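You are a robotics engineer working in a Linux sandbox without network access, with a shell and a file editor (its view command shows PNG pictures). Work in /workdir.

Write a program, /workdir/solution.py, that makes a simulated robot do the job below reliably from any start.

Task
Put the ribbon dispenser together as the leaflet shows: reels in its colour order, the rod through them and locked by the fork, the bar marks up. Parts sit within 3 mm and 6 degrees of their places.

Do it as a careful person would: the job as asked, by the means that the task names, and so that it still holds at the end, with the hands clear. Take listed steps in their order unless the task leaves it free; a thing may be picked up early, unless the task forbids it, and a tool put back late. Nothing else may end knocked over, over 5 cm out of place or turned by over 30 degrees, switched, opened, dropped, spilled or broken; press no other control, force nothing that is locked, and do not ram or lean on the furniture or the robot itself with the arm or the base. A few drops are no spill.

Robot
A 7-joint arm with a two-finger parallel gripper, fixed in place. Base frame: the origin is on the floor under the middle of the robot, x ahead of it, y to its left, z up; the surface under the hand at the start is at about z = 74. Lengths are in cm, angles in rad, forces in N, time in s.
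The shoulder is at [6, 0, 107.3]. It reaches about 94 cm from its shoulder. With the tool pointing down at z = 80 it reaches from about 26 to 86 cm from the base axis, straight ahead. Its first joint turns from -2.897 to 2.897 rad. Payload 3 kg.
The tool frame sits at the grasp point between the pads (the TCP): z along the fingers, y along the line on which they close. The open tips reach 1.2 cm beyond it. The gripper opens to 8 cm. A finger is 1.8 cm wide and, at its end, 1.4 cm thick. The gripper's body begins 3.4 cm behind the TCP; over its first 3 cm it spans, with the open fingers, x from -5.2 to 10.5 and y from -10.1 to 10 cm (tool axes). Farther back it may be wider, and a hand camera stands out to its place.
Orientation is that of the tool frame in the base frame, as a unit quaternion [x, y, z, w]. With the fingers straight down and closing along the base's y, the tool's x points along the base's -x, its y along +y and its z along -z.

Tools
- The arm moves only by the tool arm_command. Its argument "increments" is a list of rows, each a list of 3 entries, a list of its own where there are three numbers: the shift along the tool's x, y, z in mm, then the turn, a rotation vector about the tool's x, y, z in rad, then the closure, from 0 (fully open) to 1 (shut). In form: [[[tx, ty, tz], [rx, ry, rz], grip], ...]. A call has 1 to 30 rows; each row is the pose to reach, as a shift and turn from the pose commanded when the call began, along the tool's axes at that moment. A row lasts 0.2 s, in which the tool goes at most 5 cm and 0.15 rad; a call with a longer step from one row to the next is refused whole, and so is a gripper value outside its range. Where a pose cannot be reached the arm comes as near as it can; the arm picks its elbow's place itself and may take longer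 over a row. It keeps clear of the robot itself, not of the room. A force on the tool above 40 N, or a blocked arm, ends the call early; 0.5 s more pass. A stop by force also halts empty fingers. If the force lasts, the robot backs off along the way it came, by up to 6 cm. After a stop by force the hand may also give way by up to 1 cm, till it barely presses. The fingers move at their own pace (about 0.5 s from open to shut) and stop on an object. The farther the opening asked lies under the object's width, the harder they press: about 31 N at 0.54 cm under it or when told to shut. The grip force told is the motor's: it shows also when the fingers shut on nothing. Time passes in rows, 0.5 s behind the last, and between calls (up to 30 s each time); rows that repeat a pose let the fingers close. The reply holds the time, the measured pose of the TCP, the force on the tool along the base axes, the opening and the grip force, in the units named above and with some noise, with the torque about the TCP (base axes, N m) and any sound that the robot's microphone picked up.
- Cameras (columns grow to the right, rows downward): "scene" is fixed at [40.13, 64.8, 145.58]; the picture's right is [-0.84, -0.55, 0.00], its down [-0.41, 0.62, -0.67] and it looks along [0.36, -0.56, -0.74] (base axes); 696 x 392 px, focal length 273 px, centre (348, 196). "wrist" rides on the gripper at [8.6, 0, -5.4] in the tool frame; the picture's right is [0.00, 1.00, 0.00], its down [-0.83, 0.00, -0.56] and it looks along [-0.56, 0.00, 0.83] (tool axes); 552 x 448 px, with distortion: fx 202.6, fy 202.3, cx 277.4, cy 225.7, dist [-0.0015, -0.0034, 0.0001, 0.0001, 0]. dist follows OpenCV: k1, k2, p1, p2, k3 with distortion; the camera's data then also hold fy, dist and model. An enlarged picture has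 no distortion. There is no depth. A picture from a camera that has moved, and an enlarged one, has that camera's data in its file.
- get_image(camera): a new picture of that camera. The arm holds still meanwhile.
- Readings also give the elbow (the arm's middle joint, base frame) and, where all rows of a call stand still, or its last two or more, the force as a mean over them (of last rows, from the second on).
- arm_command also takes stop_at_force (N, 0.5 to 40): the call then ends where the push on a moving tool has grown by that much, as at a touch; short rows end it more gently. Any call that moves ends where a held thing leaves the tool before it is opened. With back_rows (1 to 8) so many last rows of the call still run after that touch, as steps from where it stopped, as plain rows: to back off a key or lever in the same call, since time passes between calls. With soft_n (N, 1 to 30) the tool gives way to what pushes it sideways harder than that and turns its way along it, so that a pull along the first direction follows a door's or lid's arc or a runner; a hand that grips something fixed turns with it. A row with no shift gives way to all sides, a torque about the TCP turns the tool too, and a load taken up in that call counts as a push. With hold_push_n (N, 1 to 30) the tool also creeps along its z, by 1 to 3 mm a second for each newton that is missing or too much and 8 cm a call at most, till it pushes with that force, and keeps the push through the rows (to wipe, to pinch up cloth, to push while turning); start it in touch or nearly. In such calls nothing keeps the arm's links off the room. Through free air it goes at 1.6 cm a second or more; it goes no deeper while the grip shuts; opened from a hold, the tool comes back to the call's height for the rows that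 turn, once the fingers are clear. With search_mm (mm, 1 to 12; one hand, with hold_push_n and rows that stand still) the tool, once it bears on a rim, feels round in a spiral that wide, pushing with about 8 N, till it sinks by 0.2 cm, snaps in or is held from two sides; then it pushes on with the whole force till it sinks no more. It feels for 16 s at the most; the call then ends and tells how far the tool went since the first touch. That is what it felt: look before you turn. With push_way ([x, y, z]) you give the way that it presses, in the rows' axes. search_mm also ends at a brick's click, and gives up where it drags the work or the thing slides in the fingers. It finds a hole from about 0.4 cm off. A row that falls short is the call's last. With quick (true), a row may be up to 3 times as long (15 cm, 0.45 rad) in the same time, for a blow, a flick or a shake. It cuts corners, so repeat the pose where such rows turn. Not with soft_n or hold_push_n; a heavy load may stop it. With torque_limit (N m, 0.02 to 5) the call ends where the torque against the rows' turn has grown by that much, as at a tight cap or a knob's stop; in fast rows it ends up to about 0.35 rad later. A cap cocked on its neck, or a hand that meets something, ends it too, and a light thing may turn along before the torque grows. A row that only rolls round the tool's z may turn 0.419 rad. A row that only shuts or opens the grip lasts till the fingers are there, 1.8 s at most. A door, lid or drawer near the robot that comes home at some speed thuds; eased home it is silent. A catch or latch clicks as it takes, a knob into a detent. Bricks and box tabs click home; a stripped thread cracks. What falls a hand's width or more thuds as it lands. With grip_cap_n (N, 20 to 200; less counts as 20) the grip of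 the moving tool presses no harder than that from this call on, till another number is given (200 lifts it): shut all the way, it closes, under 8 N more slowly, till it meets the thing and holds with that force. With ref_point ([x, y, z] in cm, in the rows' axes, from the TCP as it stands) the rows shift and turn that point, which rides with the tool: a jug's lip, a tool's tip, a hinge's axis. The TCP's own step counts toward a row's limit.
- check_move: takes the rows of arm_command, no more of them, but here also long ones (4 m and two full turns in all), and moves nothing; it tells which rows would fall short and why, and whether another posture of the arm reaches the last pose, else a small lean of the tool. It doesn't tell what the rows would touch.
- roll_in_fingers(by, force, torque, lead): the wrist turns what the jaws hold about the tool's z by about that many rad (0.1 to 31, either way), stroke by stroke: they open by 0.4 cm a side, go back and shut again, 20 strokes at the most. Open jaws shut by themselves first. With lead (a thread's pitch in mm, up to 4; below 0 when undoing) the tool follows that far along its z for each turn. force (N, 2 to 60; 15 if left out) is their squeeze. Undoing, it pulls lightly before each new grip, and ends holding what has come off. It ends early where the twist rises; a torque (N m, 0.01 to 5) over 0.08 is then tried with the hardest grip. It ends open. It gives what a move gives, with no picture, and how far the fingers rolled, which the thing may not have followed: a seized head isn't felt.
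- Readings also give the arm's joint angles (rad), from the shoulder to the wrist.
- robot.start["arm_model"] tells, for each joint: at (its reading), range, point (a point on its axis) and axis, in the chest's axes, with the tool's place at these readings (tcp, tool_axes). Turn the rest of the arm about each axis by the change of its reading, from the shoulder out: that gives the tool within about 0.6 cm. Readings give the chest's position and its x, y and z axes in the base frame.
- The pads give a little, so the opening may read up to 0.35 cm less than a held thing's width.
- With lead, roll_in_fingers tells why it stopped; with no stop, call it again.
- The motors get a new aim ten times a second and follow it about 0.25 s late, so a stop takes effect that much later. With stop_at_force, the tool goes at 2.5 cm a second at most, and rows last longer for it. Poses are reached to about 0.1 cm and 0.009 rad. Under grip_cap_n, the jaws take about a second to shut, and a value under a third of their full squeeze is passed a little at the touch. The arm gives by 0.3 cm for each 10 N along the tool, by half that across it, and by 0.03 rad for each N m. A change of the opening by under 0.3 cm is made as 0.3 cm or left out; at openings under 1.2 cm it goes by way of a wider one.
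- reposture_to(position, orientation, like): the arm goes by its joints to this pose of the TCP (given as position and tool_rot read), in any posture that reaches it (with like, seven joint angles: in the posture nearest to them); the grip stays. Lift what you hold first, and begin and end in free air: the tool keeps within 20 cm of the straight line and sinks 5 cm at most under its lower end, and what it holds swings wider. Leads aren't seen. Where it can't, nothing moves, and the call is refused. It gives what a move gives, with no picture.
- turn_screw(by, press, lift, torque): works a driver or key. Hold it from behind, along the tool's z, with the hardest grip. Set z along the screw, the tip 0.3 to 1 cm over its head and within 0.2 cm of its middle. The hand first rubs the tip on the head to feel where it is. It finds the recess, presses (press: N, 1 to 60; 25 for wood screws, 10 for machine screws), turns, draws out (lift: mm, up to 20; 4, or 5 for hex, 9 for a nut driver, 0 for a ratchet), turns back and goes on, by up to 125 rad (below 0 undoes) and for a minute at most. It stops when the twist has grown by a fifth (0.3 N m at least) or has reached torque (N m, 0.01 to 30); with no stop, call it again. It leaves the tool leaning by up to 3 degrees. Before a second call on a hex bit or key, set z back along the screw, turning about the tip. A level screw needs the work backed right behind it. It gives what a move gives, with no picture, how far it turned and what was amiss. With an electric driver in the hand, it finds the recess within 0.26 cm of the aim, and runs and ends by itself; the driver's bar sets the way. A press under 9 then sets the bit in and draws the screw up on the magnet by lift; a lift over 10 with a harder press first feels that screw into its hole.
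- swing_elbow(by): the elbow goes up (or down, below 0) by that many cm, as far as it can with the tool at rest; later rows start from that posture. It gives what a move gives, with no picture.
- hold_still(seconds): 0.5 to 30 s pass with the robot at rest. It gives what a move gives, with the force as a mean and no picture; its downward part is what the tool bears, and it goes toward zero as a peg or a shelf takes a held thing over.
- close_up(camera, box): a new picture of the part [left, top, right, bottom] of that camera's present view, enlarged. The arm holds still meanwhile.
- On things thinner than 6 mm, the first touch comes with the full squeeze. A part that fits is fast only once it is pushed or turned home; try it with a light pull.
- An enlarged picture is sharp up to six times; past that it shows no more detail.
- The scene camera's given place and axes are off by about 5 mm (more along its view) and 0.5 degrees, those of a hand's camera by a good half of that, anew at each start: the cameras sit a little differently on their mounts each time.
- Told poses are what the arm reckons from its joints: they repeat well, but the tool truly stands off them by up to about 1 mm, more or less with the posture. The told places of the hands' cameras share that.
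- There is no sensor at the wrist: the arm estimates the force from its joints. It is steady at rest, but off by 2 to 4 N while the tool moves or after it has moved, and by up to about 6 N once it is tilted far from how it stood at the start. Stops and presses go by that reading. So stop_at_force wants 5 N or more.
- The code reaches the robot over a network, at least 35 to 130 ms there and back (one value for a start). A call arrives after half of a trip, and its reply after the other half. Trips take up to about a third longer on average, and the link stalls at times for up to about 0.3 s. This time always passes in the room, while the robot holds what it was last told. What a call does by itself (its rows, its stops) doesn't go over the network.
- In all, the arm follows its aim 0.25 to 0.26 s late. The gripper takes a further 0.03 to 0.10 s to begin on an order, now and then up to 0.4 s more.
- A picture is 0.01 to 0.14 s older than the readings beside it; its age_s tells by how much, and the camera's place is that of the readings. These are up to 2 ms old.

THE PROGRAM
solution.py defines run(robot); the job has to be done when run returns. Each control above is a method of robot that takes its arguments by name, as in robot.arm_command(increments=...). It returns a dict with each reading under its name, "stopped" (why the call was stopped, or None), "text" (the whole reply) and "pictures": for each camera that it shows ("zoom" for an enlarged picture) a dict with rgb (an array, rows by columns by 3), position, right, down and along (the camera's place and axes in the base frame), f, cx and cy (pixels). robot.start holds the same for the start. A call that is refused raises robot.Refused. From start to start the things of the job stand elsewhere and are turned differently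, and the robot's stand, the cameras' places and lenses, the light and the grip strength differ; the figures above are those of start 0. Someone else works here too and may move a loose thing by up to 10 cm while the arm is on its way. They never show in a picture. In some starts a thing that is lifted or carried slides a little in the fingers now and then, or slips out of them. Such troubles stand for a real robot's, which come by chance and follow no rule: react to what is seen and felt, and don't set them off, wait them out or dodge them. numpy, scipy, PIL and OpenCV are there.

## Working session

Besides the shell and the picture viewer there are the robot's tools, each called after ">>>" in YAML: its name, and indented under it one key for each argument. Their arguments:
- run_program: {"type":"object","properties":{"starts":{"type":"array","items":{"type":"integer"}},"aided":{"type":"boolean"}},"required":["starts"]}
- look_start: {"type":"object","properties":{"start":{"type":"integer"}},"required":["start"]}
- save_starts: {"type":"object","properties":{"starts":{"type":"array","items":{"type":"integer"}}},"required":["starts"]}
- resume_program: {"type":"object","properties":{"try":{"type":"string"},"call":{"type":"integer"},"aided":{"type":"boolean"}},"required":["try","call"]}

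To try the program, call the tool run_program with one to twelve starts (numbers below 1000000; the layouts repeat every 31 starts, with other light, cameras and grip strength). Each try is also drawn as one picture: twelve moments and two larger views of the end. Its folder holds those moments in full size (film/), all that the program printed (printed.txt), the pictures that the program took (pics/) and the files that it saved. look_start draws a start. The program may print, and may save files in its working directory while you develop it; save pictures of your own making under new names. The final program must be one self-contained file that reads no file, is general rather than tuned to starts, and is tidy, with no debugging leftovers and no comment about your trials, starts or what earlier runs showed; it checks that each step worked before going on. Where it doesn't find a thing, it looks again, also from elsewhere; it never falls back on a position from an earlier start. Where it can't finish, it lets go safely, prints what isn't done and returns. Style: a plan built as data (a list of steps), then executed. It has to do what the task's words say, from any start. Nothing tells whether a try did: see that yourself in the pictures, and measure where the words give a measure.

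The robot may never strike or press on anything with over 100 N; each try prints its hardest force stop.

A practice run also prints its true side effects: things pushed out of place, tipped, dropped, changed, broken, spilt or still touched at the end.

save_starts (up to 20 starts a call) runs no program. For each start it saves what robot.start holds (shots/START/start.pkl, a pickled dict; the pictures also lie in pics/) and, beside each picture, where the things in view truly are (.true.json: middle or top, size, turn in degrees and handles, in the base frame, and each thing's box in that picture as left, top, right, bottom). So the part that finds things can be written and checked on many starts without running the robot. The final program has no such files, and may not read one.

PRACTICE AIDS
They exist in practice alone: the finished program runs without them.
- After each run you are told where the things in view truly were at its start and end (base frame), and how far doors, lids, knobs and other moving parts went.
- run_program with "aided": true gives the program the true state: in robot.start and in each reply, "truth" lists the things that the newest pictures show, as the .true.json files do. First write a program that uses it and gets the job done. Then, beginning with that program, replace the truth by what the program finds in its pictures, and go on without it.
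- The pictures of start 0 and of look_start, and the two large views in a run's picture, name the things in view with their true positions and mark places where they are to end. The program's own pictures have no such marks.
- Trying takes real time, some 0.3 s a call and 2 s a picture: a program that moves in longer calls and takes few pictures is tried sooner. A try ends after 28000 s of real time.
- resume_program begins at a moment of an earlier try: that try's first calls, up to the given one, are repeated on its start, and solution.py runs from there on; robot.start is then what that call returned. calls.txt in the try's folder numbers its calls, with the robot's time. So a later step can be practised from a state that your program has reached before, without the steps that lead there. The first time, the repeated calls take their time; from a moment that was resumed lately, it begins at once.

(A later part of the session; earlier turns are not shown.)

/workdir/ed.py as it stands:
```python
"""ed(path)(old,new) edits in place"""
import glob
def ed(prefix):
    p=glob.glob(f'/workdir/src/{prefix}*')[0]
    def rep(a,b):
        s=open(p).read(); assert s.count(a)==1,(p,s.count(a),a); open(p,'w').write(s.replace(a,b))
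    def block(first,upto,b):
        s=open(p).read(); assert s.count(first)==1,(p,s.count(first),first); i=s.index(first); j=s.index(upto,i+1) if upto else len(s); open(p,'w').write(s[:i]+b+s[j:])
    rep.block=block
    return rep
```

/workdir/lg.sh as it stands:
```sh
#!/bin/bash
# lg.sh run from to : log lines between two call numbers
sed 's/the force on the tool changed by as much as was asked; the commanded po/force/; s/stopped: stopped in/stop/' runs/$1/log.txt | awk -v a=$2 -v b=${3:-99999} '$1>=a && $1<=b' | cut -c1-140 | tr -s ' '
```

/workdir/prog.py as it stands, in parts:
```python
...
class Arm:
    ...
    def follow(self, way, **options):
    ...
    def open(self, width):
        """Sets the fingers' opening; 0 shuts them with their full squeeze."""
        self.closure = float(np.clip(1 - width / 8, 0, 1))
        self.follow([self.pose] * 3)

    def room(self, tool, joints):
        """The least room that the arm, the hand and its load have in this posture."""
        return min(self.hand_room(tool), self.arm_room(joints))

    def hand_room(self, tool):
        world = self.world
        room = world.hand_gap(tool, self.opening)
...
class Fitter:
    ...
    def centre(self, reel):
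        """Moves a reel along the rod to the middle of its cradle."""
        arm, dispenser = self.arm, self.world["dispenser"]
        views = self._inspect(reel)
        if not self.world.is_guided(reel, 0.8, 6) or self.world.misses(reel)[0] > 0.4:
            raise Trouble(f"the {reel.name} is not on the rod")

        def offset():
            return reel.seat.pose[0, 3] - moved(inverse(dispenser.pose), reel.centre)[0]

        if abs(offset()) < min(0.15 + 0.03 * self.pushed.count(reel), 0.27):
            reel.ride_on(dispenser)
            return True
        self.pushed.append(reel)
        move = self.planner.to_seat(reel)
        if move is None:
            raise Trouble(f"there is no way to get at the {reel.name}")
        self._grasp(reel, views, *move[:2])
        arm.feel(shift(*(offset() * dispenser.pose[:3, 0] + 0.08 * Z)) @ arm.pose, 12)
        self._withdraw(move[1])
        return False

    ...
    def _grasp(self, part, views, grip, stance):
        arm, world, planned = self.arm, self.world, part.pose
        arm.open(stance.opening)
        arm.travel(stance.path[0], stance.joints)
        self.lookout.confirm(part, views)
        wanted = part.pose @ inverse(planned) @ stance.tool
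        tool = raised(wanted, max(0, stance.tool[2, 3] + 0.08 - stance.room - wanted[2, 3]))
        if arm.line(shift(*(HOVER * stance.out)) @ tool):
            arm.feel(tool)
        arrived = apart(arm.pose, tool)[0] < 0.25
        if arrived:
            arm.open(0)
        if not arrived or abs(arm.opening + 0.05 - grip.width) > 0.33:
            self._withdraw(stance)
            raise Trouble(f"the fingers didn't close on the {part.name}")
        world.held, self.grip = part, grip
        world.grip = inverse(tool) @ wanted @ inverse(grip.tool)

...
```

>>> run_program:
  starts: [70,101,112,66,72,73,76,79,96,95,106,111]
  aided: true

```text
start 70: the program ran to its end; ended at 783 s after 410 calls; force stops 1, the hardest at 40 N; side effects: none; picture: runs/024_start70/film.png
truly, at the start (base frame, cm): ribbon dispenser middle [55.6, 5.9, 77.2], turned -19.0 degrees; ribbon reel middle [55.2, 30.8, 77.2], turned -106.0 degrees; ribbon reel middle [62.7, 22.6, 77.2], turned -106.0 degrees; ribbon reel middle [66.0, 33.7, 77.2], turned -106.0 degrees; ribbon reel middle [62.3, 40.7, 75.4], turned 74.0 degrees; ribbon reel middle [64.4, 28.1, 77.2], turned -106.0 degrees; reel divider middle [75.7, -13.0, 76.8], turned -90.0 degrees; reel divider middle [75.7, -16.5, 76.8], turned -90.0 degrees; reel divider middle [75.7, -20.0, 76.8], turned -90.0 degrees; reel divider middle [75.7, -23.5, 76.8], turned -90.0 degrees; reel rod middle [63.0, -29.3, 75.1], turned -100.0 degrees; locking fork middle [75.7, -28.0, 77.4], turned -90.0 degrees; measuring bar middle [53.1, -21.7, 74.7], turned 39.0 degrees
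truly, at the end (base frame, cm): ribbon dispenser middle [51.1, 7.5, 77.2], turned -19.0 degrees; ribbon reel middle [45.6, 10.6, 78.0], turned -19.0 degrees; ribbon reel middle [48.8, 9.4, 78.0], turned 161.0 degrees; ribbon reel middle [52.0, 8.3, 78.0], turned -19.0 degrees; ribbon reel middle [55.3, 7.2, 78.0], turned 161.0 degrees; ribbon reel middle [58.3, 6.1, 78.0], turned -19.0 degrees; reel divider middle [47.2, 10.0, 77.4], turned 161.0 degrees; reel divider middle [50.4, 8.8, 77.4], turned -19.0 degrees; reel divider middle [53.6, 7.7, 77.4], turned -19.0 degrees; reel divider middle [56.8, 6.7, 77.4], turned -19.0 degrees; reel rod middle [52.5, 8.1, 78.0], turned -19.0 degrees; locking fork middle [43.1, 11.4, 79.6], turned -19.0 degrees; measuring bar middle [50.2, 3.0, 76.1], turned -19.0 degrees; purple ribbon reel middle [53.5, 25.3, 77.2], turned -107.0 degrees
Done.
END div 0.04, div 0.06, div 0.07, div 0.08, red 0.09, pin 0.03, yel 0.04, gre 0.05, blu 0.17, rod 0.06, for 0.06, bar 0.02
calls 408 pictures 120 robot s 783 real s 1102

start 101: the program ran to its end; ended at 824 s after 430 calls; force stops 0; side effects: none; picture: runs/024_start101/film.png
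truly, at the start (base frame, cm): ribbon dispenser middle [55.6, 5.9, 77.2], turned -19.0 degrees; ribbon reel middle [55.2, 30.9, 77.2], turned -106.0 degrees; ribbon reel middle [62.7, 22.6, 77.2], turned -106.0 degrees; ribbon reel middle [66.0, 33.7, 77.2], turned -106.0 degrees; ribbon reel middle [62.3, 40.8, 75.4], turned 74.0 degrees; ribbon reel middle [64.4, 28.2, 77.2], turned -106.0 degrees; reel divider middle [75.7, -13.0, 76.8], turned -90.0 degrees; reel divider middle [75.7, -16.5, 76.8], turned -90.0 degrees; reel divider middle [75.7, -20.0, 76.8], turned -90.0 degrees; reel divider middle [75.7, -23.5, 76.8], turned -90.0 degrees; reel rod middle [63.0, -29.3, 75.1], turned -100.0 degrees; locking fork middle [75.7, -28.0, 77.4], turned -90.0 degrees; measuring bar middle [53.1, -21.7, 74.7], turned 39.0 degrees
truly, at the end (base frame, cm): ribbon dispenser middle [50.9, 7.5, 77.2], turned -18.0 degrees; ribbon reel middle [45.3, 10.5, 78.0], turned 162.0 degrees; ribbon reel middle [48.6, 9.4, 78.0], turned -18.0 degrees; ribbon reel middle [51.8, 8.4, 78.0], turned -18.0 degrees; ribbon reel middle [55.0, 7.3, 78.1], turned -18.0 degrees; ribbon reel middle [58.2, 6.2, 78.0], turned 162.0 degrees; reel divider middle [46.9, 9.9, 77.4], turned 161.0 degrees; reel divider middle [50.1, 8.9, 77.4], turned -18.0 degrees; reel divider middle [53.4, 7.8, 77.4], turned 162.0 degrees; reel divider middle [56.7, 6.8, 77.4], turned 162.0 degrees; reel rod middle [52.3, 8.1, 78.0], turned -18.0 degrees; locking fork middle [42.9, 11.3, 79.6], turned -18.0 degrees; measuring bar middle [50.0, 3.1, 76.1], turned 162.0 degrees; purple ribbon reel middle [53.6, 25.3, 77.2], turned -106.0 degrees
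fit the fork: the fork has slipped out of the fingers
Done.
END div 0.07, div 0.12, div 0.04, div 0.06, red 0.10, pin 0.04, yel 0.09, gre 0.10, blu 0.09, rod 0.09, for 0.08, bar 0.14
calls 428 pictures 124 robot s 824 real s 1143

start 112: the program ran to its end; ended at 897 s after 467 calls; force stops 0; side effects: none; picture: runs/024_start112/film.png
truly, at the start (base frame, cm): ribbon dispenser middle [61.8, 8.2, 77.2], turned -138.0 degrees; ribbon reel middle [57.2, 34.5, 77.2], turned -90.0 degrees; ribbon reel middle [66.8, 28.7, 77.2], turned -90.0 degrees; ribbon reel middle [68.4, 49.2, 75.1], turned 135.0 degrees; ribbon reel middle [52.0, 48.6, 75.1], turned -95.0 degrees; ribbon reel middle [66.8, 34.5, 77.2], turned -90.0 degrees; reel divider middle [76.8, -9.9, 76.8], turned -95.0 degrees; reel divider middle [76.5, -13.4, 76.8], turned -95.0 degrees; reel divider middle [76.2, -16.9, 76.8], turned -95.0 degrees; reel divider middle [75.9, -20.4, 76.8], turned -95.0 degrees; reel rod middle [58.9, -24.9, 75.8], turned -48.0 degrees; locking fork middle [72.2, -22.2, 76.6], turned -41.0 degrees; measuring bar middle [52.4, -21.8, 74.7], turned 54.0 degrees
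truly, at the end (base frame, cm): ribbon dispenser middle [61.8, 8.2, 77.2], turned -138.0 degrees; ribbon reel middle [67.2, 11.6, 78.0], turned -138.0 degrees; ribbon reel middle [64.6, 9.2, 78.0], turned -138.0 degrees; ribbon reel middle [62.1, 6.9, 78.1], turned 42.0 degrees; ribbon reel middle [59.6, 4.7, 78.0], turned 42.0 degrees; ribbon reel middle [57.0, 2.4, 78.0], turned 42.0 degrees; reel divider middle [65.9, 10.3, 77.4], turned 42.0 degrees; reel divider middle [63.3, 8.1, 77.4], turned 42.0 degrees; reel divider middle [60.9, 5.8, 77.4], turned -138.0 degrees; reel divider middle [58.3, 3.5, 77.4], turned -138.0 degrees; reel rod middle [61.7, 6.5, 78.0], turned -138.0 degrees; locking fork middle [69.1, 13.2, 79.6], turned 42.0 degrees; measuring bar middle [58.4, 11.1, 76.1], turned -138.0 degrees; purple ribbon reel middle [57.2, 28.7, 77.2], turned -90.0 degrees
Done.
END div 0.12, div 0.03, div 0.13, div 0.09, red 0.12, pin 0.07, yel 0.13, gre 0.08, blu 0.05, rod 0.18, for 0.10, bar 0.11
calls 465 pictures 127 robot s 897 real s 1154

start 66: the program ran to its end; ended at 851 s after 449 calls; force stops 0; side effects: none; picture: runs/024_start66/film.png
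truly, at the start (base frame, cm): ribbon dispenser middle [35.4, 47.4, 77.2], turned -151.0 degrees; ribbon reel middle [23.1, 64.8, 77.2], turned -45.0 degrees; ribbon reel middle [34.0, 67.5, 77.2], turned -45.0 degrees; ribbon reel middle [19.7, 80.4, 75.1], turned -148.0 degrees; ribbon reel middle [14.9, 73.0, 75.4], turned 135.0 degrees; ribbon reel middle [29.9, 71.6, 77.2], turned -45.0 degrees; reel divider middle [66.4, 47.8, 76.8], turned -47.0 degrees; reel divider middle [68.8, 45.2, 76.8], turned -47.0 degrees; reel divider middle [71.2, 42.7, 76.8], turned -47.0 degrees; reel divider middle [73.6, 40.1, 76.8], turned -47.0 degrees; reel rod middle [66.2, 32.2, 76.8], turned -47.0 degrees; locking fork middle [72.3, 31.3, 75.2], turned 121.0 degrees; measuring bar middle [55.9, 23.4, 74.7], turned -29.0 degrees
truly, at the end (base frame, cm): ribbon dispenser middle [35.4, 47.4, 77.2], turned -151.0 degrees; ribbon reel middle [41.3, 49.4, 78.1], turned -151.0 degrees; ribbon reel middle [38.4, 47.8, 78.0], turned 29.0 degrees; ribbon reel middle [35.4, 46.1, 78.1], turned 29.0 degrees; ribbon reel middle [32.5, 44.6, 78.0], turned -151.0 degrees; ribbon reel middle [29.4, 42.8, 78.1], turned -151.0 degrees; reel divider middle [39.9, 48.6, 77.4], turned 29.0 degrees; reel divider middle [36.9, 47.0, 77.4], turned -151.0 degrees; reel divider middle [33.9, 45.3, 77.4], turned -151.0 degrees; reel divider middle [31.0, 43.7, 77.4], turned 29.0 degrees; reel rod middle [34.9, 45.9, 78.0], turned -151.0 degrees; locking fork middle [43.7, 50.7, 79.6], turned 29.0 degrees; measuring bar middle [32.7, 51.1, 76.1], turned 29.0 degrees; purple ribbon reel middle [27.2, 60.7, 77.2], turned -45.0 degrees
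fit the fork: the dispenser is no longer where it was
Done.
END div 0.08, div 0.04, div 0.04, div 0.09, red 0.10, pin 0.06, yel 0.11, gre 0.13, blu 0.11, rod 0.08, for 0.11, bar 0.06
calls 447 pictures 127 robot s 851 real s 1150

start 72: the program ran to its end; ended at 798 s after 426 calls; force stops 1, the hardest at 55 N; side effects: none; picture: runs/024_start72/film.png
truly, at the start (base frame, cm): ribbon dispenser middle [40.0, 45.4, 77.2], turned 147.0 degrees; ribbon reel middle [23.1, 64.8, 77.2], turned -45.0 degrees; ribbon reel middle [34.0, 67.5, 77.2], turned -45.0 degrees; ribbon reel middle [19.1, 82.0, 75.1], turned -27.0 degrees; ribbon reel middle [19.0, 68.9, 77.2], turned -45.0 degrees; ribbon reel middle [29.9, 71.6, 77.2], turned -45.0 degrees; reel divider middle [64.1, 45.5, 76.8], turned -38.0 degrees; reel divider middle [66.8, 43.3, 76.8], turned -38.0 degrees; reel divider middle [69.6, 41.2, 76.8], turned -38.0 degrees; reel divider middle [72.3, 39.0, 76.8], turned -38.0 degrees; reel rod middle [66.3, 30.1, 76.8], turned -38.0 degrees; locking fork middle [75.8, 36.2, 77.4], turned -38.0 degrees; measuring bar middle [55.5, 28.1, 74.7], turned -54.0 degrees; purple ribbon reel middle [27.2, 60.7, 77.2], turned -45.0 degrees
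truly, at the end (base frame, cm): ribbon dispenser middle [40.0, 45.3, 77.2], turned 147.0 degrees; ribbon reel middle [44.6, 41.1, 78.0], turned -33.0 degrees; ribbon reel middle [41.7, 42.9, 78.0], turned -33.0 degrees; ribbon reel middle [38.9, 44.7, 78.0], turned 147.0 degrees; ribbon reel middle [36.1, 46.5, 78.0], turned -33.0 degrees; ribbon reel middle [33.1, 48.4, 78.0], turned 147.0 degrees; reel divider middle [43.2, 42.0, 77.4], turned -32.0 degrees; reel divider middle [40.4, 43.8, 77.4], turned 147.0 degrees; reel divider middle [37.5, 45.7, 77.4], turned 147.0 degrees; reel divider middle [34.6, 47.5, 77.4], turned 147.0 degrees; reel rod middle [38.4, 45.1, 78.0], turned 147.0 degrees; locking fork middle [46.8, 39.6, 79.6], turned -32.0 degrees; measuring bar middle [41.9, 49.5, 76.1], turned 147.0 degrees; purple ribbon reel middle [27.3, 60.8, 77.2], turned -45.0 degrees
fit the fork: the fork has slid in the fingers
Done.
END div 0.04, div 0.08, div 0.04, div 0.03, red 0.06, pin 0.05, yel 0.05, gre 0.12, blu 0.11, rod 0.15, for 0.03, bar 0.07
calls 424 pictures 122 robot s 798 real s 1139

start 73: the program ran to its end; ended at 905 s after 467 calls; force stops 0; side effects: none; picture: runs/024_start73/film.png
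truly, at the start (base frame, cm): ribbon dispenser middle [46.6, 49.5, 77.2], turned 73.0 degrees; ribbon reel middle [20.9, 67.4, 77.2], turned -72.0 degrees; ribbon reel middle [31.8, 64.9, 77.2], turned -72.0 degrees; ribbon reel middle [28.3, 75.9, 77.2], turned -72.0 degrees; ribbon reel middle [19.1, 73.0, 77.2], turned -72.0 degrees; ribbon reel middle [30.0, 70.4, 77.2], turned -72.0 degrees; reel divider middle [66.3, 47.9, 76.8], turned -45.0 degrees; reel divider middle [68.7, 45.4, 76.8], turned -45.0 degrees; reel divider middle [71.2, 42.9, 76.8], turned -45.0 degrees; reel divider middle [73.7, 40.4, 76.8], turned -45.0 degrees; reel rod middle [79.1, 25.8, 74.9], turned -134.0 degrees; locking fork middle [71.8, 34.0, 75.2], turned 147.0 degrees; measuring bar middle [60.0, 19.5, 74.7], turned -141.0 degrees; purple ribbon reel middle [22.7, 61.9, 77.2], turned -72.0 degrees; reel tray middle [25.5, 68.9, 74.8], turned -72.0 degrees
truly, at the end (base frame, cm): ribbon dispenser middle [42.3, 40.1, 77.2], turned 84.0 degrees; ribbon reel middle [40.6, 34.2, 78.0], turned -96.0 degrees; ribbon reel middle [40.9, 37.6, 78.0], turned -96.0 degrees; ribbon reel middle [41.3, 41.0, 78.0], turned -96.0 degrees; ribbon reel middle [41.7, 44.3, 78.0], turned -96.0 degrees; ribbon reel middle [42.1, 47.7, 78.0], turned -96.0 degrees; reel divider middle [40.7, 35.7, 77.4], turned -96.0 degrees; reel divider middle [41.1, 39.1, 77.4], turned -96.0 degrees; reel divider middle [41.4, 42.4, 77.4], turned 84.0 degrees; reel divider middle [41.8, 45.8, 77.4], turned 84.0 degrees; reel rod middle [41.3, 41.4, 78.0], turned 84.0 degrees; locking fork middle [40.2, 31.4, 79.6], turned 84.0 degrees; measuring bar middle [46.9, 40.1, 76.1], turned 83.0 degrees; purple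 ribbon reel middle [22.6, 61.9, 77.2], turned -72.0 degrees
Done.
END div 0.10, div 0.05, div 0.15, div 0.11, red 0.13, pin 0.16, yel 0.17, gre 0.10, blu 0.13, rod 0.12, for 0.15, bar 0.15
calls 465 pictures 129 robot s 904 real s 1287

start 76: the program ran to its end; ended at 785 s after 420 calls; force stops 1, the hardest at 40 N; side effects: none; picture: runs/024_start76/film.png
truly, at the start (base frame, cm): ribbon dispenser middle [44.0, 50.8, 77.2], turned -172.0 degrees; ribbon reel middle [23.1, 64.8, 77.2], turned -45.0 degrees; ribbon reel middle [34.0, 67.5, 77.2], turned -45.0 degrees; ribbon reel middle [25.8, 75.7, 77.2], turned -45.0 degrees; ribbon reel middle [17.7, 79.9, 75.1], turned 18.0 degrees; ribbon reel middle [29.9, 71.6, 77.2], turned -45.0 degrees; reel divider middle [67.7, 47.0, 76.8], turned -50.0 degrees; reel divider middle [69.9, 44.3, 76.8], turned -50.0 degrees; reel divider middle [72.2, 41.6, 76.8], turned -50.0 degrees; reel divider middle [74.4, 39.0, 76.8], turned -50.0 degrees; reel rod middle [66.7, 31.5, 76.8], turned -50.0 degrees; locking fork middle [75.5, 31.2, 76.2], turned -138.0 degrees; measuring bar middle [57.9, 22.1, 74.7], turned -26.0 degrees; purple ribbon reel middle [27.2, 60.7, 77.2], turned -45.0 degrees
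truly, at the end (base frame, cm): ribbon dispenser middle [44.0, 50.9, 77.2], turned -172.0 degrees; ribbon reel middle [50.3, 50.7, 78.0], turned 8.0 degrees; ribbon reel middle [47.0, 50.2, 78.0], turned 8.0 degrees; ribbon reel middle [43.6, 49.7, 78.0], turned 8.0 degrees; ribbon reel middle [40.2, 49.2, 78.1], turned 8.0 degrees; ribbon reel middle [36.9, 48.7, 78.0], turned -172.0 degrees; reel divider middle [48.6, 50.4, 77.4], turned -172.0 degrees; reel divider middle [45.2, 49.9, 77.4], turned -172.0 degrees; reel divider middle [41.9, 49.5, 77.4], turned 8.0 degrees; reel divider middle [38.6, 48.9, 77.4], turned 8.0 degrees; reel rod middle [43.0, 49.6, 78.0], turned -172.0 degrees; locking fork middle [52.9, 51.0, 79.6], turned -171.0 degrees; measuring bar middle [42.8, 55.2, 76.1], turned 8.0 degrees; purple ribbon reel middle [27.2, 60.8, 77.2], turned -45.0 degrees
fit the rod: the rod has slipped out of the fingers
Done.
END div 0.07, div 0.10, div 0.06, div 0.19, red 0.04, pin 0.11, yel 0.09, gre 0.12, blu 0.15, rod 0.12, for 0.09, bar 0.12
calls 418 pictures 120 robot s 785 real s 1089

start 79: the program ran to its end; ended at 806 s after 432 calls; force stops 0; side effects: none; picture: runs/024_start79/film.png
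truly, at the start (base frame, cm): ribbon dispenser middle [39.4, 44.2, 77.2], turned 18.0 degrees; ribbon reel middle [19.6, 65.2, 77.2], turned -49.0 degrees; ribbon reel middle [39.8, 66.9, 75.1], turned 63.0 degrees; ribbon reel middle [17.9, 79.3, 75.4], turned 131.0 degrees; ribbon reel middle [15.8, 69.5, 77.2], turned -49.0 degrees; ribbon reel middle [26.8, 71.5, 77.2], turned -49.0 degrees; reel divider middle [67.3, 46.0, 76.8], turned -47.0 degrees; reel divider middle [69.6, 43.5, 76.8], turned -47.0 degrees; reel divider middle [72.0, 40.9, 76.8], turned -47.0 degrees; reel divider middle [74.4, 38.3, 76.8], turned -47.0 degrees; reel rod middle [67.0, 30.5, 76.8], turned -47.0 degrees; locking fork middle [77.4, 35.0, 77.4], turned -47.0 degrees; measuring bar middle [54.7, 24.7, 74.7], turned -114.0 degrees
truly, at the end (base frame, cm): ribbon dispenser middle [39.5, 42.9, 77.2], turned 7.0 degrees; ribbon reel middle [33.1, 43.2, 78.1], turned -172.0 degrees; ribbon reel middle [36.6, 43.7, 78.1], turned -173.0 degrees; ribbon reel middle [40.0, 44.1, 78.1], turned 7.0 degrees; ribbon reel middle [43.4, 44.5, 78.0], turned 7.0 degrees; ribbon reel middle [46.8, 44.9, 78.0], turned -173.0 degrees; reel divider middle [34.9, 43.4, 77.4], turned -173.0 degrees; reel divider middle [38.3, 43.9, 77.4], turned -173.0 degrees; reel divider middle [41.7, 44.3, 77.4], turned 7.0 degrees; reel divider middle [45.0, 44.6, 77.4], turned 7.0 degrees; reel rod middle [40.6, 44.2, 78.0], turned 7.0 degrees; locking fork middle [30.7, 42.9, 79.6], turned 8.0 degrees; measuring bar middle [40.7, 38.6, 76.1], turned 7.0 degrees; purple ribbon reel middle [23.4, 60.8, 77.2], turned -49.0 degrees
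Done.
END div 0.03, div 0.07, div 0.06, div 0.08, red 0.16, pin 0.12, yel 0.10, gre 0.07, blu 0.07, rod 0.19, for 0.04, bar 0.13
calls 430 pictures 120 robot s 806 real s 1090

start 96: the program ran to its end; ended at 886 s after 463 calls; force stops 0; side effects: none; picture: runs/024_start96/film.png
truly, at the start (base frame, cm): ribbon dispenser middle [62.3, 14.5, 77.2], turned 50.0 degrees; ribbon reel middle [57.2, 39.5, 77.2], turned -90.0 degrees; ribbon reel middle [66.8, 33.7, 77.2], turned -90.0 degrees; ribbon reel middle [66.8, 45.3, 77.2], turned -90.0 degrees; ribbon reel middle [68.7, 54.5, 75.1], turned 96.0 degrees; ribbon reel middle [66.8, 39.5, 77.2], turned -90.0 degrees; reel divider middle [76.8, -3.4, 76.8], turned -92.0 degrees; reel divider middle [76.7, -6.9, 76.8], turned -92.0 degrees; reel divider middle [76.6, -10.4, 76.8], turned -92.0 degrees; reel divider middle [76.5, -13.9, 76.8], turned -92.0 degrees; reel rod middle [67.2, -28.2, 74.9], turned 165.0 degrees; locking fork middle [70.5, -12.6, 75.2], turned 76.0 degrees; measuring bar middle [50.3, -10.2, 74.7], turned -17.0 degrees; purple ribbon reel middle [57.2, 33.7, 77.2], turned -90.0 degrees; reel tray middle [62.0, 39.5, 74.8], turned -90.0 degrees
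truly, at the end (base frame, cm): ribbon dispenser middle [58.6, 10.5, 77.2], turned 51.0 degrees; ribbon reel middle [53.8, 6.5, 78.0], turned -129.0 degrees; ribbon reel middle [56.0, 9.1, 78.0], turned -129.0 degrees; ribbon reel middle [58.1, 11.6, 78.0], turned -129.0 degrees; ribbon reel middle [60.3, 14.3, 78.1], turned 51.0 degrees; ribbon reel middle [62.5, 17.0, 78.0], turned -129.0 degrees; reel divider middle [54.9, 7.7, 77.4], turned -129.0 degrees; reel divider middle [57.1, 10.3, 77.4], turned -130.0 degrees; reel divider middle [59.2, 13.0, 77.4], turned 51.0 degrees; reel divider middle [61.3, 15.6, 77.4], turned 51.0 degrees; reel rod middle [58.5, 12.1, 78.0], turned 50.0 degrees; locking fork middle [52.1, 4.4, 79.6], turned 51.0 degrees; measuring bar middle [62.4, 8.1, 76.1], turned 51.0 degrees; purple ribbon reel middle [57.2, 33.7, 77.2], turned -90.0 degrees
fit the rod: the rod has slipped out of the fingers
fit the rod: the dispenser is no longer where it was
fit the fork: the fork has slid in the fingers
Done.
END div 0.06, div 0.04, div 0.04, div 0.08, red 0.16, pin 0.09, yel 0.09, gre 0.08, blu 0.08, rod 0.09, for 0.16, bar 0.12
calls 461 pictures 131 robot s 885 real s 1245

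start 95: the program ran to its end; ended at 993 s after 532 calls; force stops 0; side effects: none; picture: runs/024_start95/film.png
truly, at the start (base frame, cm): ribbon dispenser middle [48.0, 46.5, 77.2], turned 40.0 degrees; ribbon reel middle [30.2, 57.8, 77.2], turned -45.0 degrees; ribbon reel middle [41.1, 60.5, 77.2], turned -45.0 degrees; ribbon reel middle [26.7, 74.2, 75.1], turned 1.0 degrees; ribbon reel middle [19.6, 67.6, 75.1], turned -89.0 degrees; ribbon reel middle [37.0, 64.6, 77.2], turned -45.0 degrees; reel divider middle [72.2, 39.7, 76.8], turned -47.0 degrees; reel divider middle [74.6, 37.1, 76.8], turned -47.0 degrees; reel divider middle [77.0, 34.6, 76.8], turned -47.0 degrees; reel divider middle [79.4, 32.0, 76.8], turned -47.0 degrees; reel rod middle [72.2, 24.1, 76.8], turned -47.0 degrees; locking fork middle [80.4, 21.5, 75.2], turned -15.0 degrees; measuring bar middle [59.3, 21.5, 74.7], turned -18.0 degrees
truly, at the end (base frame, cm): ribbon dispenser middle [42.3, 36.8, 77.2], turned 10.0 degrees; ribbon reel middle [36.2, 36.8, 78.0], turned 10.0 degrees; ribbon reel middle [39.4, 37.4, 78.0], turned 11.0 degrees; ribbon reel middle [42.8, 38.0, 78.0], turned -170.0 degrees; ribbon reel middle [46.2, 38.6, 78.1], turned -170.0 degrees; ribbon reel middle [49.4, 39.2, 78.0], turned -170.0 degrees; reel divider middle [37.7, 37.1, 77.4], turned 10.0 degrees; reel divider middle [41.1, 37.7, 77.4], turned 10.0 degrees; reel divider middle [44.4, 38.4, 77.4], turned 10.0 degrees; reel divider middle [47.7, 38.9, 77.4], turned 10.0 degrees; reel rod middle [43.3, 38.0, 78.0], turned 10.0 degrees; locking fork middle [33.5, 36.3, 79.6], turned 10.0 degrees; measuring bar middle [43.8, 32.5, 76.1], turned 10.0 degrees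; purple ribbon reel middle [34.4, 53.7, 77.2], turned -45.0 degrees
fit the divider 1: the divider 1 has slid in the fingers
fit the rod: the rod has slipped out of the fingers
fit the rod: the rod is no longer where it was
Done.
END div 0.03, div 0.06, div 0.15, div 0.08, red 0.17, pin 0.04, yel 0.08, gre 0.15, blu 0.07, rod 0.12, for 0.04, bar 0.11
calls 529 pictures 146 robot s 992 real s 1369

start 106: the program ran to its end; ended at 917 s after 469 calls; force stops 0; side effects: none; picture: runs/024_start106/film.png
truly, at the start (base frame, cm): ribbon dispenser middle [65.8, -6.4, 77.2], turned -41.0 degrees; ribbon reel middle [57.2, 19.5, 77.2], turned -90.0 degrees; ribbon reel middle [66.8, 13.7, 77.2], turned -90.0 degrees; ribbon reel middle [66.8, 25.3, 77.2], turned -90.0 degrees; ribbon reel middle [57.2, 33.3, 75.1], turned 101.0 degrees; ribbon reel middle [66.8, 19.5, 77.2], turned -90.0 degrees; reel divider middle [76.7, -24.0, 76.8], turned -94.0 degrees; reel divider middle [76.4, -27.5, 76.8], turned -94.0 degrees; reel divider middle [76.2, -31.0, 76.8], turned -94.0 degrees; reel divider middle [76.0, -34.5, 76.8], turned -94.0 degrees; reel rod middle [65.2, -34.6, 76.8], turned -94.0 degrees; locking fork middle [70.5, -48.2, 74.8], turned 86.0 degrees; measuring bar middle [50.8, -36.9, 74.7], turned -88.0 degrees
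truly, at the end (base frame, cm): ribbon dispenser middle [59.7, -4.8, 77.2], turned -61.0 degrees; ribbon reel middle [57.7, 1.2, 78.0], turned 119.0 degrees; ribbon reel middle [59.3, -1.8, 78.0], turned 119.0 degrees; ribbon reel middle [60.9, -4.8, 78.0], turned -61.0 degrees; ribbon reel middle [62.6, -7.8, 78.0], turned -61.0 degrees; ribbon reel middle [64.2, -10.8, 78.0], turned 119.0 degrees; reel divider middle [58.5, -0.3, 77.4], turned -61.0 degrees; reel divider middle [60.1, -3.3, 77.4], turned 119.0 degrees; reel divider middle [61.7, -6.3, 77.4], turned 119.0 degrees; reel divider middle [63.4, -9.3, 77.4], turned -61.0 degrees; reel rod middle [61.2, -5.3, 78.0], turned -61.0 degrees; locking fork middle [56.5, 3.5, 79.6], turned 118.0 degrees; measuring bar middle [56.0, -7.5, 76.1], turned -61.0 degrees; purple ribbon reel middle [57.2, 13.7, 77.2], turned -90.0 degrees; reel tray middle [62.0, 19.5, 74.8], turned -90.0 degrees
fit the divider 2: the divider 2 has slid in the fingers
fit the fork: the fork has slipped out of the fingers
fit the fork: the fork doesn't lie in the hand as it should
Done.
END div 0.08, div 0.04, div 0.06, div 0.01, red 0.11, pin 0.06, yel 0.05, gre 0.03, blu 0.04, rod 0.08, for 0.16, bar 0.06
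calls 467 pictures 133 robot s 917 real s 1256

start 111: the program ran to its end; ended at 1071 s after 531 calls; force stops 0; side effects: none; picture: runs/024_start111/film.png
truly, at the start (base frame, cm): ribbon dispenser middle [49.0, 39.6, 77.2], turned -126.0 degrees; ribbon reel middle [30.2, 57.8, 77.2], turned -45.0 degrees; ribbon reel middle [41.1, 60.5, 77.2], turned -45.0 degrees; ribbon reel middle [26.1, 75.1, 75.1], turned 89.0 degrees; ribbon reel middle [17.5, 65.5, 75.1], turned -160.0 degrees; ribbon reel middle [37.0, 64.6, 77.2], turned -45.0 degrees; reel divider middle [73.3, 40.8, 76.8], turned -45.0 degrees; reel divider middle [75.8, 38.3, 76.8], turned -45.0 degrees; reel divider middle [78.3, 35.9, 76.8], turned -45.0 degrees; reel divider middle [80.8, 33.4, 76.8], turned -45.0 degrees; reel rod middle [73.7, 25.3, 76.8], turned -45.0 degrees; locking fork middle [80.8, 23.3, 75.2], turned 73.0 degrees; measuring bar middle [65.5, 14.7, 74.7], turned 69.0 degrees
truly, at the end (base frame, cm): ribbon dispenser middle [50.1, 38.8, 77.2], turned -116.0 degrees; ribbon reel middle [53.9, 44.1, 78.1], turned 64.0 degrees; ribbon reel middle [52.4, 40.9, 78.0], turned 64.0 degrees; ribbon reel middle [50.9, 37.8, 78.0], turned 64.0 degrees; ribbon reel middle [49.4, 34.9, 78.1], turned 64.0 degrees; ribbon reel middle [47.8, 31.6, 78.0], turned -116.0 degrees; reel divider middle [53.1, 42.5, 77.4], turned 64.0 degrees; reel divider middle [51.6, 39.3, 77.4], turned 64.0 degrees; reel divider middle [50.1, 36.3, 77.4], turned 64.0 degrees; reel divider middle [48.6, 33.3, 77.4], turned -116.0 degrees; reel rod middle [50.5, 37.3, 78.0], turned -116.0 degrees; locking fork middle [55.0, 46.2, 79.6], turned 64.0 degrees; measuring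 bar middle [45.8, 40.3, 76.1], turned 64.0 degrees; purple ribbon reel middle [34.4, 53.8, 77.2], turned -45.0 degrees
fit the divider 3: the divider 3 has slid in the fingers
Done.
END div 0.17, div 0.07, div 0.08, div 0.12, red 0.27, pin 0.15, yel 0.12, gre 0.23, blu 0.06, rod 0.10, for 0.10, bar 0.09
calls 528 pictures 140 robot s 1070 real s 1331
```

```bash
cd /workdir && for r in 72 70 76; do echo == $r; grep -B6 -A5 'passed its limit' runs/024_start$r/log.txt | cut -c1-170 | tr -s ' '; done; echo; ./lg.sh 024_start111 0 9999 | awk '/CENTRE/{f=1} f'
```

```text
== 72
 23 72 order ['red', 'pink', 'yellow', 'green', 'blue']
 23 72 make_room
 23 72 INSTALL divider 1
 27 80 find divider 1 [64.06 45.58 76.76] err[-0.04 0.08 -0.04] q0.35(e0.59)/5 [25, 27]
 27 80 take w6.70 c0.0 1/-0 r0.65
 30 86 confirm [64.04 45.55 76.76] err[-0.06 0.05 -0.04] q0.67(e0.82)
 33 91 stopped: stopped in row 2: the force on the tool passed its limit at 55 N (the readings are from af [64.04, 45.54, 78.26] [-0.6, 0.8, -0.6]
 34 94 took 6.63
 34 94 insert -0/-0 r0.45
 36 96 grip [-0.06 -0.01 -0.09] [ 1.5 0.4 -0.1] q0.52(e0.75) [ 0. 0.05 -0. ]
 36 96 disp [38.87 44.75 73.97] yaw 147.52 q0.35(e0.61)
 38 98 grip [-0.04 -0. -0.1 ] [1.7 0.2 0.1] q0.48(e0.74) [-0.09 0.04 -0.01]
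== 70
 268 512 confirm [64.26 28.12 77.2 ] err[-0.04 0.02 0. ] q0.36(e0.62)
 272 520 took 5.11
 272 520 insert 0/-0 r0.27
 274 524 grip [-0.04 0.03 -0.03] [-0. 0.2 -0.1] q0.23(e0.78) [-0.07 -0.03 -0.01]
 274 524 disp [51.96 8.36 74. ] yaw -19.42 q0.32(e0.59)
 276 526 grip [ 0.01 0.02 -0.07] [ 0. 0. -0.] q0.28(e0.84) [-0.03 0.01 0.02]
 278 532 stopped: stopped in row 18: the force on the tool passed its limit at 40 N (the readings are from a [58.32, 6.16, 78.56] [-0.6, -0.9, 0.9]
 280 535 INSTALL blue reel
 285 544 find blue reel [58.3 6.19 78.16] err[-0.1 0.09 0.16] q0.36(e0.62)/5 [283, 285]
 285 544 misses [0.13 0.08 0.7 ] [-0.08 0.02 0.13]
 285 544 make_room
 285 544 INSTALL rod
== 76
 82 177 confirm [72.2 41.7 76.79] err[-0. 0.1 -0.01] q0.59(e0.78)
 86 185 took 6.62
 86 185 insert -0/-0 r0.45
 89 188 grip [-0.07 0.06 -0.08] [-1.4 0.6 0.4] q0.54(e0.76) [-0.04 0.03 -0.06]
 89 188 disp [43.66 49.62 73.98] yaw -171.67 q0.30(e0.57)
 91 192 grip [-0.04 0.05 -0.1 ] [-1.7 0.1 0.1] q0.48(e0.72) [-0.03 0.04 -0.02]
 94 197 stopped: stopped in row 1: the force on the tool passed its limit at 40 N (the readings are from af [41.99, 49.38, 78.97] [-0.2, -0.7, 1.8]
 95 198 INSTALL divider 3
 99 204 find divider 3 [41.94 49.58 77.37] err[ 0.04 0.08 -0.03] q0.59(e0.78)/5 [97, 99]
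 99 204 misses [-0.01 0.07 0.09] [-0.05 -0.05 -0.01]
 99 204 INSTALL divider 4
 104 213 find divider 4 [74.45 39. 76.78] err[ 0.05 -0. -0.02] q1.25(e0.83)/1 [102, 104]

 476 982 CENTRE red reel
 480 990 find red reel [53.86 43.99 78.08] err[-0.04 -0.11 -0.02] q1.39(e0.88)/1 [478, 480]
 480 990 misses [0.08 0.13 0.19] [-0.13 -0.02 0.08]
 480 990 CENTRE pink reel
 484 995 find pink reel [52.55 41.22 77.97] err[ 0.05 -0.08 -0.03] q0.98(e0.78)/1 [482, 484]
 484 995 misses [-0.03 0.45 0.45] [-0.45 0.02 -0.03]
 488 1005 confirm [52.53 41.22 77.96] err[ 0.03 -0.08 -0.04] q0.79(e0.70)
 494 1015 CENTRE pink reel
 501 1028 find pink reel [52.36 40.89 78. ] err[-0.04 -0.01 0. ] q0.79(e0.70)/1 [499, 501]
 501 1028 misses [0.01 0.06 0.39] [-0.06 0. 0.01]
 501 1028 CENTRE yellow reel
 505 1034 find yellow reel [50.98 38.04 78.06] err[-0.02 -0.06 0.06] q0.63(e0.63)/1 [503, 505]
 505 1034 misses [0.06 0.3 1.08] [-0.3 0.01 0.06]
 508 1039 confirm [50.99 38.07 78.04] err[-0.01 -0.03 0.04] q0.58(e0.62)
 514 1049 CENTRE yellow reel
 519 1055 find yellow reel [50.82 37.78 78.06] err[-0.08 -0.02 0.06] q0.58(e0.61)/1 [517, 519]
 519 1055 misses [0.06 0.02 0.11] [-0.01 -0.01 0.06]
 519 1055 CENTRE green reel
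 523 1061 find green reel [49.4 34.84 78.03] err[ 0. -0.06 -0.07] q0.81(e0.70)/1 [521, 523]
 523 1061 misses [0.03 0.12 0.12] [-0.12 0. 0.03]
 523 1061 CENTRE blue reel
 527 1067 find blue reel [47.8 31.61 78.02] err[-0. 0.01 0.02] q0.86(e0.73)/1 [525, 527]
 527 1067 misses [0.02 0.09 0.14] [ 0.09 -0.01 0.02]
 527 1067 finish
 528 1070 END div 0.17, div 0.07, div 0.08, div 0.12, red 0.27, pin 0.15, yel 0.12, gre 0.23, blu 0.06, rod 0.10, for 0.10, bar 0.09
```

```bash
cd /workdir && grep -ho 'passed its limit at [0-9]* N' runs/0{16,17,18,19,20,21,24}_*/log.txt | sort | uniq -c; grep -H -B1 -A1 -E 'passed its limit at (4[2-9]|[5-9][0-9]|1[0-9][0-9]) N' runs/0{1[2-9],2}*/log.txt | cut -c6-190 | sed 's/the force on the tool//; s/(the readings are from a*f*//' | tr -s ' '; sed -n 30,36p runs/024_start72/calls.txt | cut -c1-420; ls runs
```

```text
     12 passed its limit at 40 N
      1 passed its limit at 55 N
024_start72/log.txt- 30 86 confirm [64.04 45.55 76.76] err[-0.06 0.05 -0.04] q0.67(e0.82)
024_start72/log.txt: 33 91 stopped: stopped in row 2: passed its limit at 55 N [64.04, 45.54, 78.26] [-0.6, 0.8, -0.6]
024_start72/log.txt- 34 94 took 6.63
30 85.9 s close_up
31 86.9 s arm_command
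32 90.0 s arm_command
33 91.0 s arm_command
34 93.8 s arm_command
35 96.0 s reposture_to
36 96.0 s get_image
002_start0
003_start0
004_start0
005_start0
006_start0
007_start0
008_start0
009_start0
010_start0
011_start1
011_start10
011_start11
011_start12
011_start13
011_start14
011_start19
011_start3
011_start4
011_start6
011_start7
012_start10
013_start10
014_start10
014_start4
014_start7
015_start0
015_start1
015_start10
015_start12
015_start3
015_start4
015_start6
015_start7
016_start11
016_start13
016_start14
016_start15
016_start16
016_start17
016_start18
016_start19
016_start2
016_start5
016_start8
016_start9
017_start18
018_start19
019_start31
019_start32
019_start34
019_start35
019_start37
019_start38
019_start41
019_start43
019_start46
019_start47
019_start49
019_start50
020_start0
020_start1
020_start10
020_start18
020_start2
020_start3
020_start4
020_start5
020_start6
020_start7
020_start8
020_start9
021_start11
021_start12
021_start13
021_start14
021_start15
021_start32
021_start33
021_start34
021_start36
021_start39
021_start40
021_start49
024_start101
024_start106
024_start111
024_start112
024_start66
024_start70
024_start72
024_start73
024_start76
024_start79
024_start95
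024_start96grep: runs/017_*/log.txt: No such file or directory
grep: runs/018_*/log.txt: No such file or directory
```

```bash
cd /workdir && cat > solution.py <<'E'
def run(robot):
    def hold(width, n=3, **k):
        r = robot.arm_command(increments=[[[0, 0, 0], [0, 0, 0], 1 - width / 8]] * n, **k)
        print(width, r["time_s"], r["stopped"], r["grip_width"], r["grip_force"], r["ft_force"], r["position"])
    hold(0)
    for _ in range(3):
        hold(8)
        hold(0)
E
```

```text
(no output)
```

>>> resume_program:
  try: "024_start72"
  call: 32

```text
start 72: the program ran to its end; ended at 99 s after 7 calls; force stops 1, the hardest at 55 N; side effects: rd divider0 is still touched; picture: runs/025_start72/film.png
truly, at the start (base frame, cm): ribbon dispenser middle [40.0, 45.4, 77.2], turned 147.0 degrees; ribbon reel middle [23.1, 64.8, 77.2], turned -45.0 degrees; ribbon reel middle [34.0, 67.5, 77.2], turned -45.0 degrees; ribbon reel middle [19.1, 82.0, 75.1], turned -27.0 degrees; ribbon reel middle [19.0, 68.9, 77.2], turned -45.0 degrees; ribbon reel middle [29.9, 71.6, 77.2], turned -45.0 degrees; reel divider middle [64.1, 45.5, 76.8], turned -38.0 degrees; reel divider middle [66.8, 43.3, 76.8], turned -38.0 degrees; reel divider middle [69.6, 41.2, 76.8], turned -38.0 degrees; reel divider middle [72.3, 39.0, 76.8], turned -38.0 degrees; reel rod middle [66.3, 30.1, 76.8], turned -38.0 degrees; locking fork middle [75.8, 36.2, 77.4], turned -38.0 degrees; measuring bar middle [55.5, 28.1, 74.7], turned -54.0 degrees; purple ribbon reel middle [27.2, 60.7, 77.2], turned -45.0 degrees
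truly, at the end (base frame, cm): ribbon dispenser middle [40.0, 45.4, 77.2], turned 147.0 degrees; ribbon reel middle [23.1, 64.8, 77.2], turned -45.0 degrees; ribbon reel middle [34.0, 67.5, 77.2], turned -45.0 degrees; ribbon reel middle [19.1, 82.0, 75.1], turned -27.0 degrees; ribbon reel middle [19.0, 68.9, 77.2], turned -45.0 degrees; ribbon reel middle [29.9, 71.6, 77.2], turned -45.0 degrees; reel divider middle [64.0, 45.5, 76.8], turned -38.0 degrees; reel divider middle [66.8, 43.4, 76.8], turned -38.0 degrees; reel divider middle [69.6, 41.2, 76.8], turned -38.0 degrees; reel divider middle [72.3, 39.0, 76.8], turned -38.0 degrees; reel rod middle [66.3, 30.1, 76.8], turned -38.0 degrees; measuring bar middle [55.5, 28.1, 74.7], turned -54.0 degrees; parts board middle [69.7, 35.7, 75.6], turned -38.0 degrees; dispenser leaflet middle [81.0, 56.7, 87.3], turned -48.0 degrees; sample bouquet middle [54.4, 83.4, 85.1], turned -45.0 degrees; purple ribbon reel middle [27.2, 60.7, 77.2], turned -45.0 degrees
0 91.0 stopped in row 2: the force on the tool passed its limit at 55 N (the readings are from after the stop); the commanded pose is now the measured one 6.63 42.9 [-0.6, 0.8, -0.6] [64.02, 45.5, 78.26]
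8 92.1 None 7.99 0.1 [-0.7, 0.6, -1.0] [64.02, 45.5, 78.25]
0 93.5 None 6.66 41.7 [-0.7, 0.6, -0.7] [64.02, 45.5, 78.25]
8 94.8 None 7.99 0.1 [-0.6, 0.3, -0.9] [64.02, 45.5, 78.24]
0 96.2 None 6.66 42.4 [-0.6, 0.9, -0.9] [64.02, 45.5, 78.24]
8 97.5 None 7.99 0.0 [-0.7, 0.6, -0.8] [64.02, 45.49, 78.24]
0 98.8 None 6.66 42.2 [-0.7, 0.7, -0.8] [64.01, 45.49, 78.24]
```

```bash
cd /workdir && cat > solution.py <<'E'
def run(robot):
    def hold(*widths, **k):
        r = robot.arm_command(increments=[[[0, 0, 0], [0, 0, 0], 1 - w / 8] for w in widths], **k)
        print(widths, r["time_s"], r["stopped"], r["grip_width"], r["grip_force"], r["ft_force"], r["position"])
    hold(7.1, 6.6, 0, 0)
E
```

```text
(no output)
```

>>> resume_program:
  try: "024_start72"
  call: 32

```text
start 72: the program ran to its end; ended at 92 s after 1 calls; force stops 0; side effects: rd divider0 is still touched; picture: runs/026_start72/film.png
truly, at the start (base frame, cm): ribbon dispenser middle [40.0, 45.4, 77.2], turned 147.0 degrees; ribbon reel middle [23.1, 64.8, 77.2], turned -45.0 degrees; ribbon reel middle [34.0, 67.5, 77.2], turned -45.0 degrees; ribbon reel middle [19.1, 82.0, 75.1], turned -27.0 degrees; ribbon reel middle [19.0, 68.9, 77.2], turned -45.0 degrees; ribbon reel middle [29.9, 71.6, 77.2], turned -45.0 degrees; reel divider middle [64.1, 45.5, 76.8], turned -38.0 degrees; reel divider middle [66.8, 43.3, 76.8], turned -38.0 degrees; reel divider middle [69.6, 41.2, 76.8], turned -38.0 degrees; reel divider middle [72.3, 39.0, 76.8], turned -38.0 degrees; reel rod middle [66.3, 30.1, 76.8], turned -38.0 degrees; locking fork middle [75.8, 36.2, 77.4], turned -38.0 degrees; measuring bar middle [55.5, 28.1, 74.7], turned -54.0 degrees; purple ribbon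 reel middle [27.2, 60.7, 77.2], turned -45.0 degrees
truly, at the end (base frame, cm): ribbon dispenser middle [40.0, 45.4, 77.2], turned 147.0 degrees; ribbon reel middle [23.1, 64.8, 77.2], turned -45.0 degrees; ribbon reel middle [34.0, 67.5, 77.2], turned -45.0 degrees; ribbon reel middle [19.1, 82.0, 75.1], turned -27.0 degrees; ribbon reel middle [19.0, 68.9, 77.2], turned -45.0 degrees; ribbon reel middle [29.9, 71.6, 77.2], turned -45.0 degrees; reel divider middle [64.1, 45.5, 76.8], turned -38.0 degrees; reel divider middle [66.8, 43.3, 76.8], turned -38.0 degrees; reel divider middle [69.6, 41.2, 76.8], turned -38.0 degrees; reel divider middle [72.3, 39.0, 76.8], turned -38.0 degrees; reel rod middle [66.3, 30.1, 76.8], turned -38.0 degrees; measuring bar middle [55.5, 28.1, 74.7], turned -54.0 degrees; parts board middle [69.7, 35.7, 75.6], turned -38.0 degrees; dispenser leaflet middle [81.0, 56.7, 87.3], turned -48.0 degrees; sample bouquet middle [54.4, 83.4, 85.1], turned -45.0 degrees; purple ribbon reel middle [27.2, 60.7, 77.2], turned -45.0 degrees
(7.1, 6.6, 0, 0) 91.8 None 6.66 42.0 [-0.8, 0.5, -0.4] [64.04, 45.5, 78.21]
```

```bash
cd /workdir && python3 - <<'E'
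from ed import ed
r=ed('40')
r('''        self.follow([self.pose] * 3)

    def room(''','''        self.follow([self.pose] * 3)

    def shut_on(self, width):
        """Shuts the fingers on a thing of about this width, meeting it gently."""
        for stage in (width + 0.4, width - 0.1, 0):
            self.open(stage)

    def room(''')
r=ed('90')
r('''        if arrived:
            arm.open(0)
''','''        if arrived:
            arm.shut_on(grip.width)
''')
r("min(0.15 + 0.03 * self.pushed.count(reel), 0.27)","min(0.13 + 0.03 * self.pushed.count(reel), 0.25)")
E
grep -n 'THIN_WALL *=\|THICK_WALL *=\|THIN_WALL, THICK' src/20_shapes.py; cat > solution.py <<'E'
def run(robot):
    def hold(*widths, **k):
        r = robot.arm_command(increments=[[[0, 0, 0], [0, 0, 0], 1 - w / 8] for w in widths], **k)
        print(widths, r["time_s"], r["stopped"], r["grip_width"], r["grip_force"], r["ft_force"], r["position"])
    for w in (7.1, 6.6, 0):
        hold(w, w, w)
E
```

```text
153:THIN_WALL, THICK_WALL, FORK_SLOT = (8.3, 9.3), (-10.38, -8.3), (-9.65, -9.15)
161:    solids += [box(wall, 4, (PLATE_TOP, WALL_TOP), "walnut") for wall in (THIN_WALL, THICK_WALL)]
```

>>> resume_program:
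  try: "024_start72"
  call: 32

```text
start 72: the program ran to its end; ended at 94 s after 3 calls; force stops 0; side effects: rd divider0 is still touched; picture: runs/027_start72/film.png
truly, at the start (base frame, cm): ribbon dispenser middle [40.0, 45.4, 77.2], turned 147.0 degrees; ribbon reel middle [23.1, 64.8, 77.2], turned -45.0 degrees; ribbon reel middle [34.0, 67.5, 77.2], turned -45.0 degrees; ribbon reel middle [19.1, 82.0, 75.1], turned -27.0 degrees; ribbon reel middle [19.0, 68.9, 77.2], turned -45.0 degrees; ribbon reel middle [29.9, 71.6, 77.2], turned -45.0 degrees; reel divider middle [64.1, 45.5, 76.8], turned -38.0 degrees; reel divider middle [66.8, 43.3, 76.8], turned -38.0 degrees; reel divider middle [69.6, 41.2, 76.8], turned -38.0 degrees; reel divider middle [72.3, 39.0, 76.8], turned -38.0 degrees; reel rod middle [66.3, 30.1, 76.8], turned -38.0 degrees; locking fork middle [75.8, 36.2, 77.4], turned -38.0 degrees; measuring bar middle [55.5, 28.1, 74.7], turned -54.0 degrees; purple ribbon reel middle [27.2, 60.7, 77.2], turned -45.0 degrees
truly, at the end (base frame, cm): ribbon dispenser middle [40.0, 45.4, 77.2], turned 147.0 degrees; ribbon reel middle [23.1, 64.8, 77.2], turned -45.0 degrees; ribbon reel middle [34.0, 67.5, 77.2], turned -45.0 degrees; ribbon reel middle [19.1, 82.0, 75.1], turned -27.0 degrees; ribbon reel middle [19.0, 68.9, 77.2], turned -45.0 degrees; ribbon reel middle [29.9, 71.6, 77.2], turned -45.0 degrees; reel divider middle [64.1, 45.5, 76.8], turned -38.0 degrees; reel divider middle [66.8, 43.3, 76.8], turned -38.0 degrees; reel divider middle [69.6, 41.2, 76.8], turned -38.0 degrees; reel divider middle [72.3, 39.0, 76.8], turned -38.0 degrees; reel rod middle [66.3, 30.1, 76.8], turned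 -38.0 degrees; measuring bar middle [55.5, 28.1, 74.7], turned -54.0 degrees; parts board middle [69.7, 35.7, 75.6], turned -38.0 degrees; dispenser leaflet middle [81.0, 56.7, 87.3], turned -48.0 degrees; sample bouquet middle [54.4, 83.4, 85.1], turned -45.0 degrees; purple ribbon reel middle [27.2, 60.7, 77.2], turned -45.0 degrees
(7.1, 7.1, 7.1) 91.4 None 7.11 0.0 [-0.8, 0.2, -0.4] [64.03, 45.5, 78.2]
(6.6, 6.6, 6.6) 92.9 None 6.66 16.5 [-0.9, 0.3, -0.3] [64.03, 45.5, 78.21]
(0, 0, 0) 94.1 None 6.66 42.1 [-0.9, 0.5, -0.5] [64.03, 45.5, 78.21]
```

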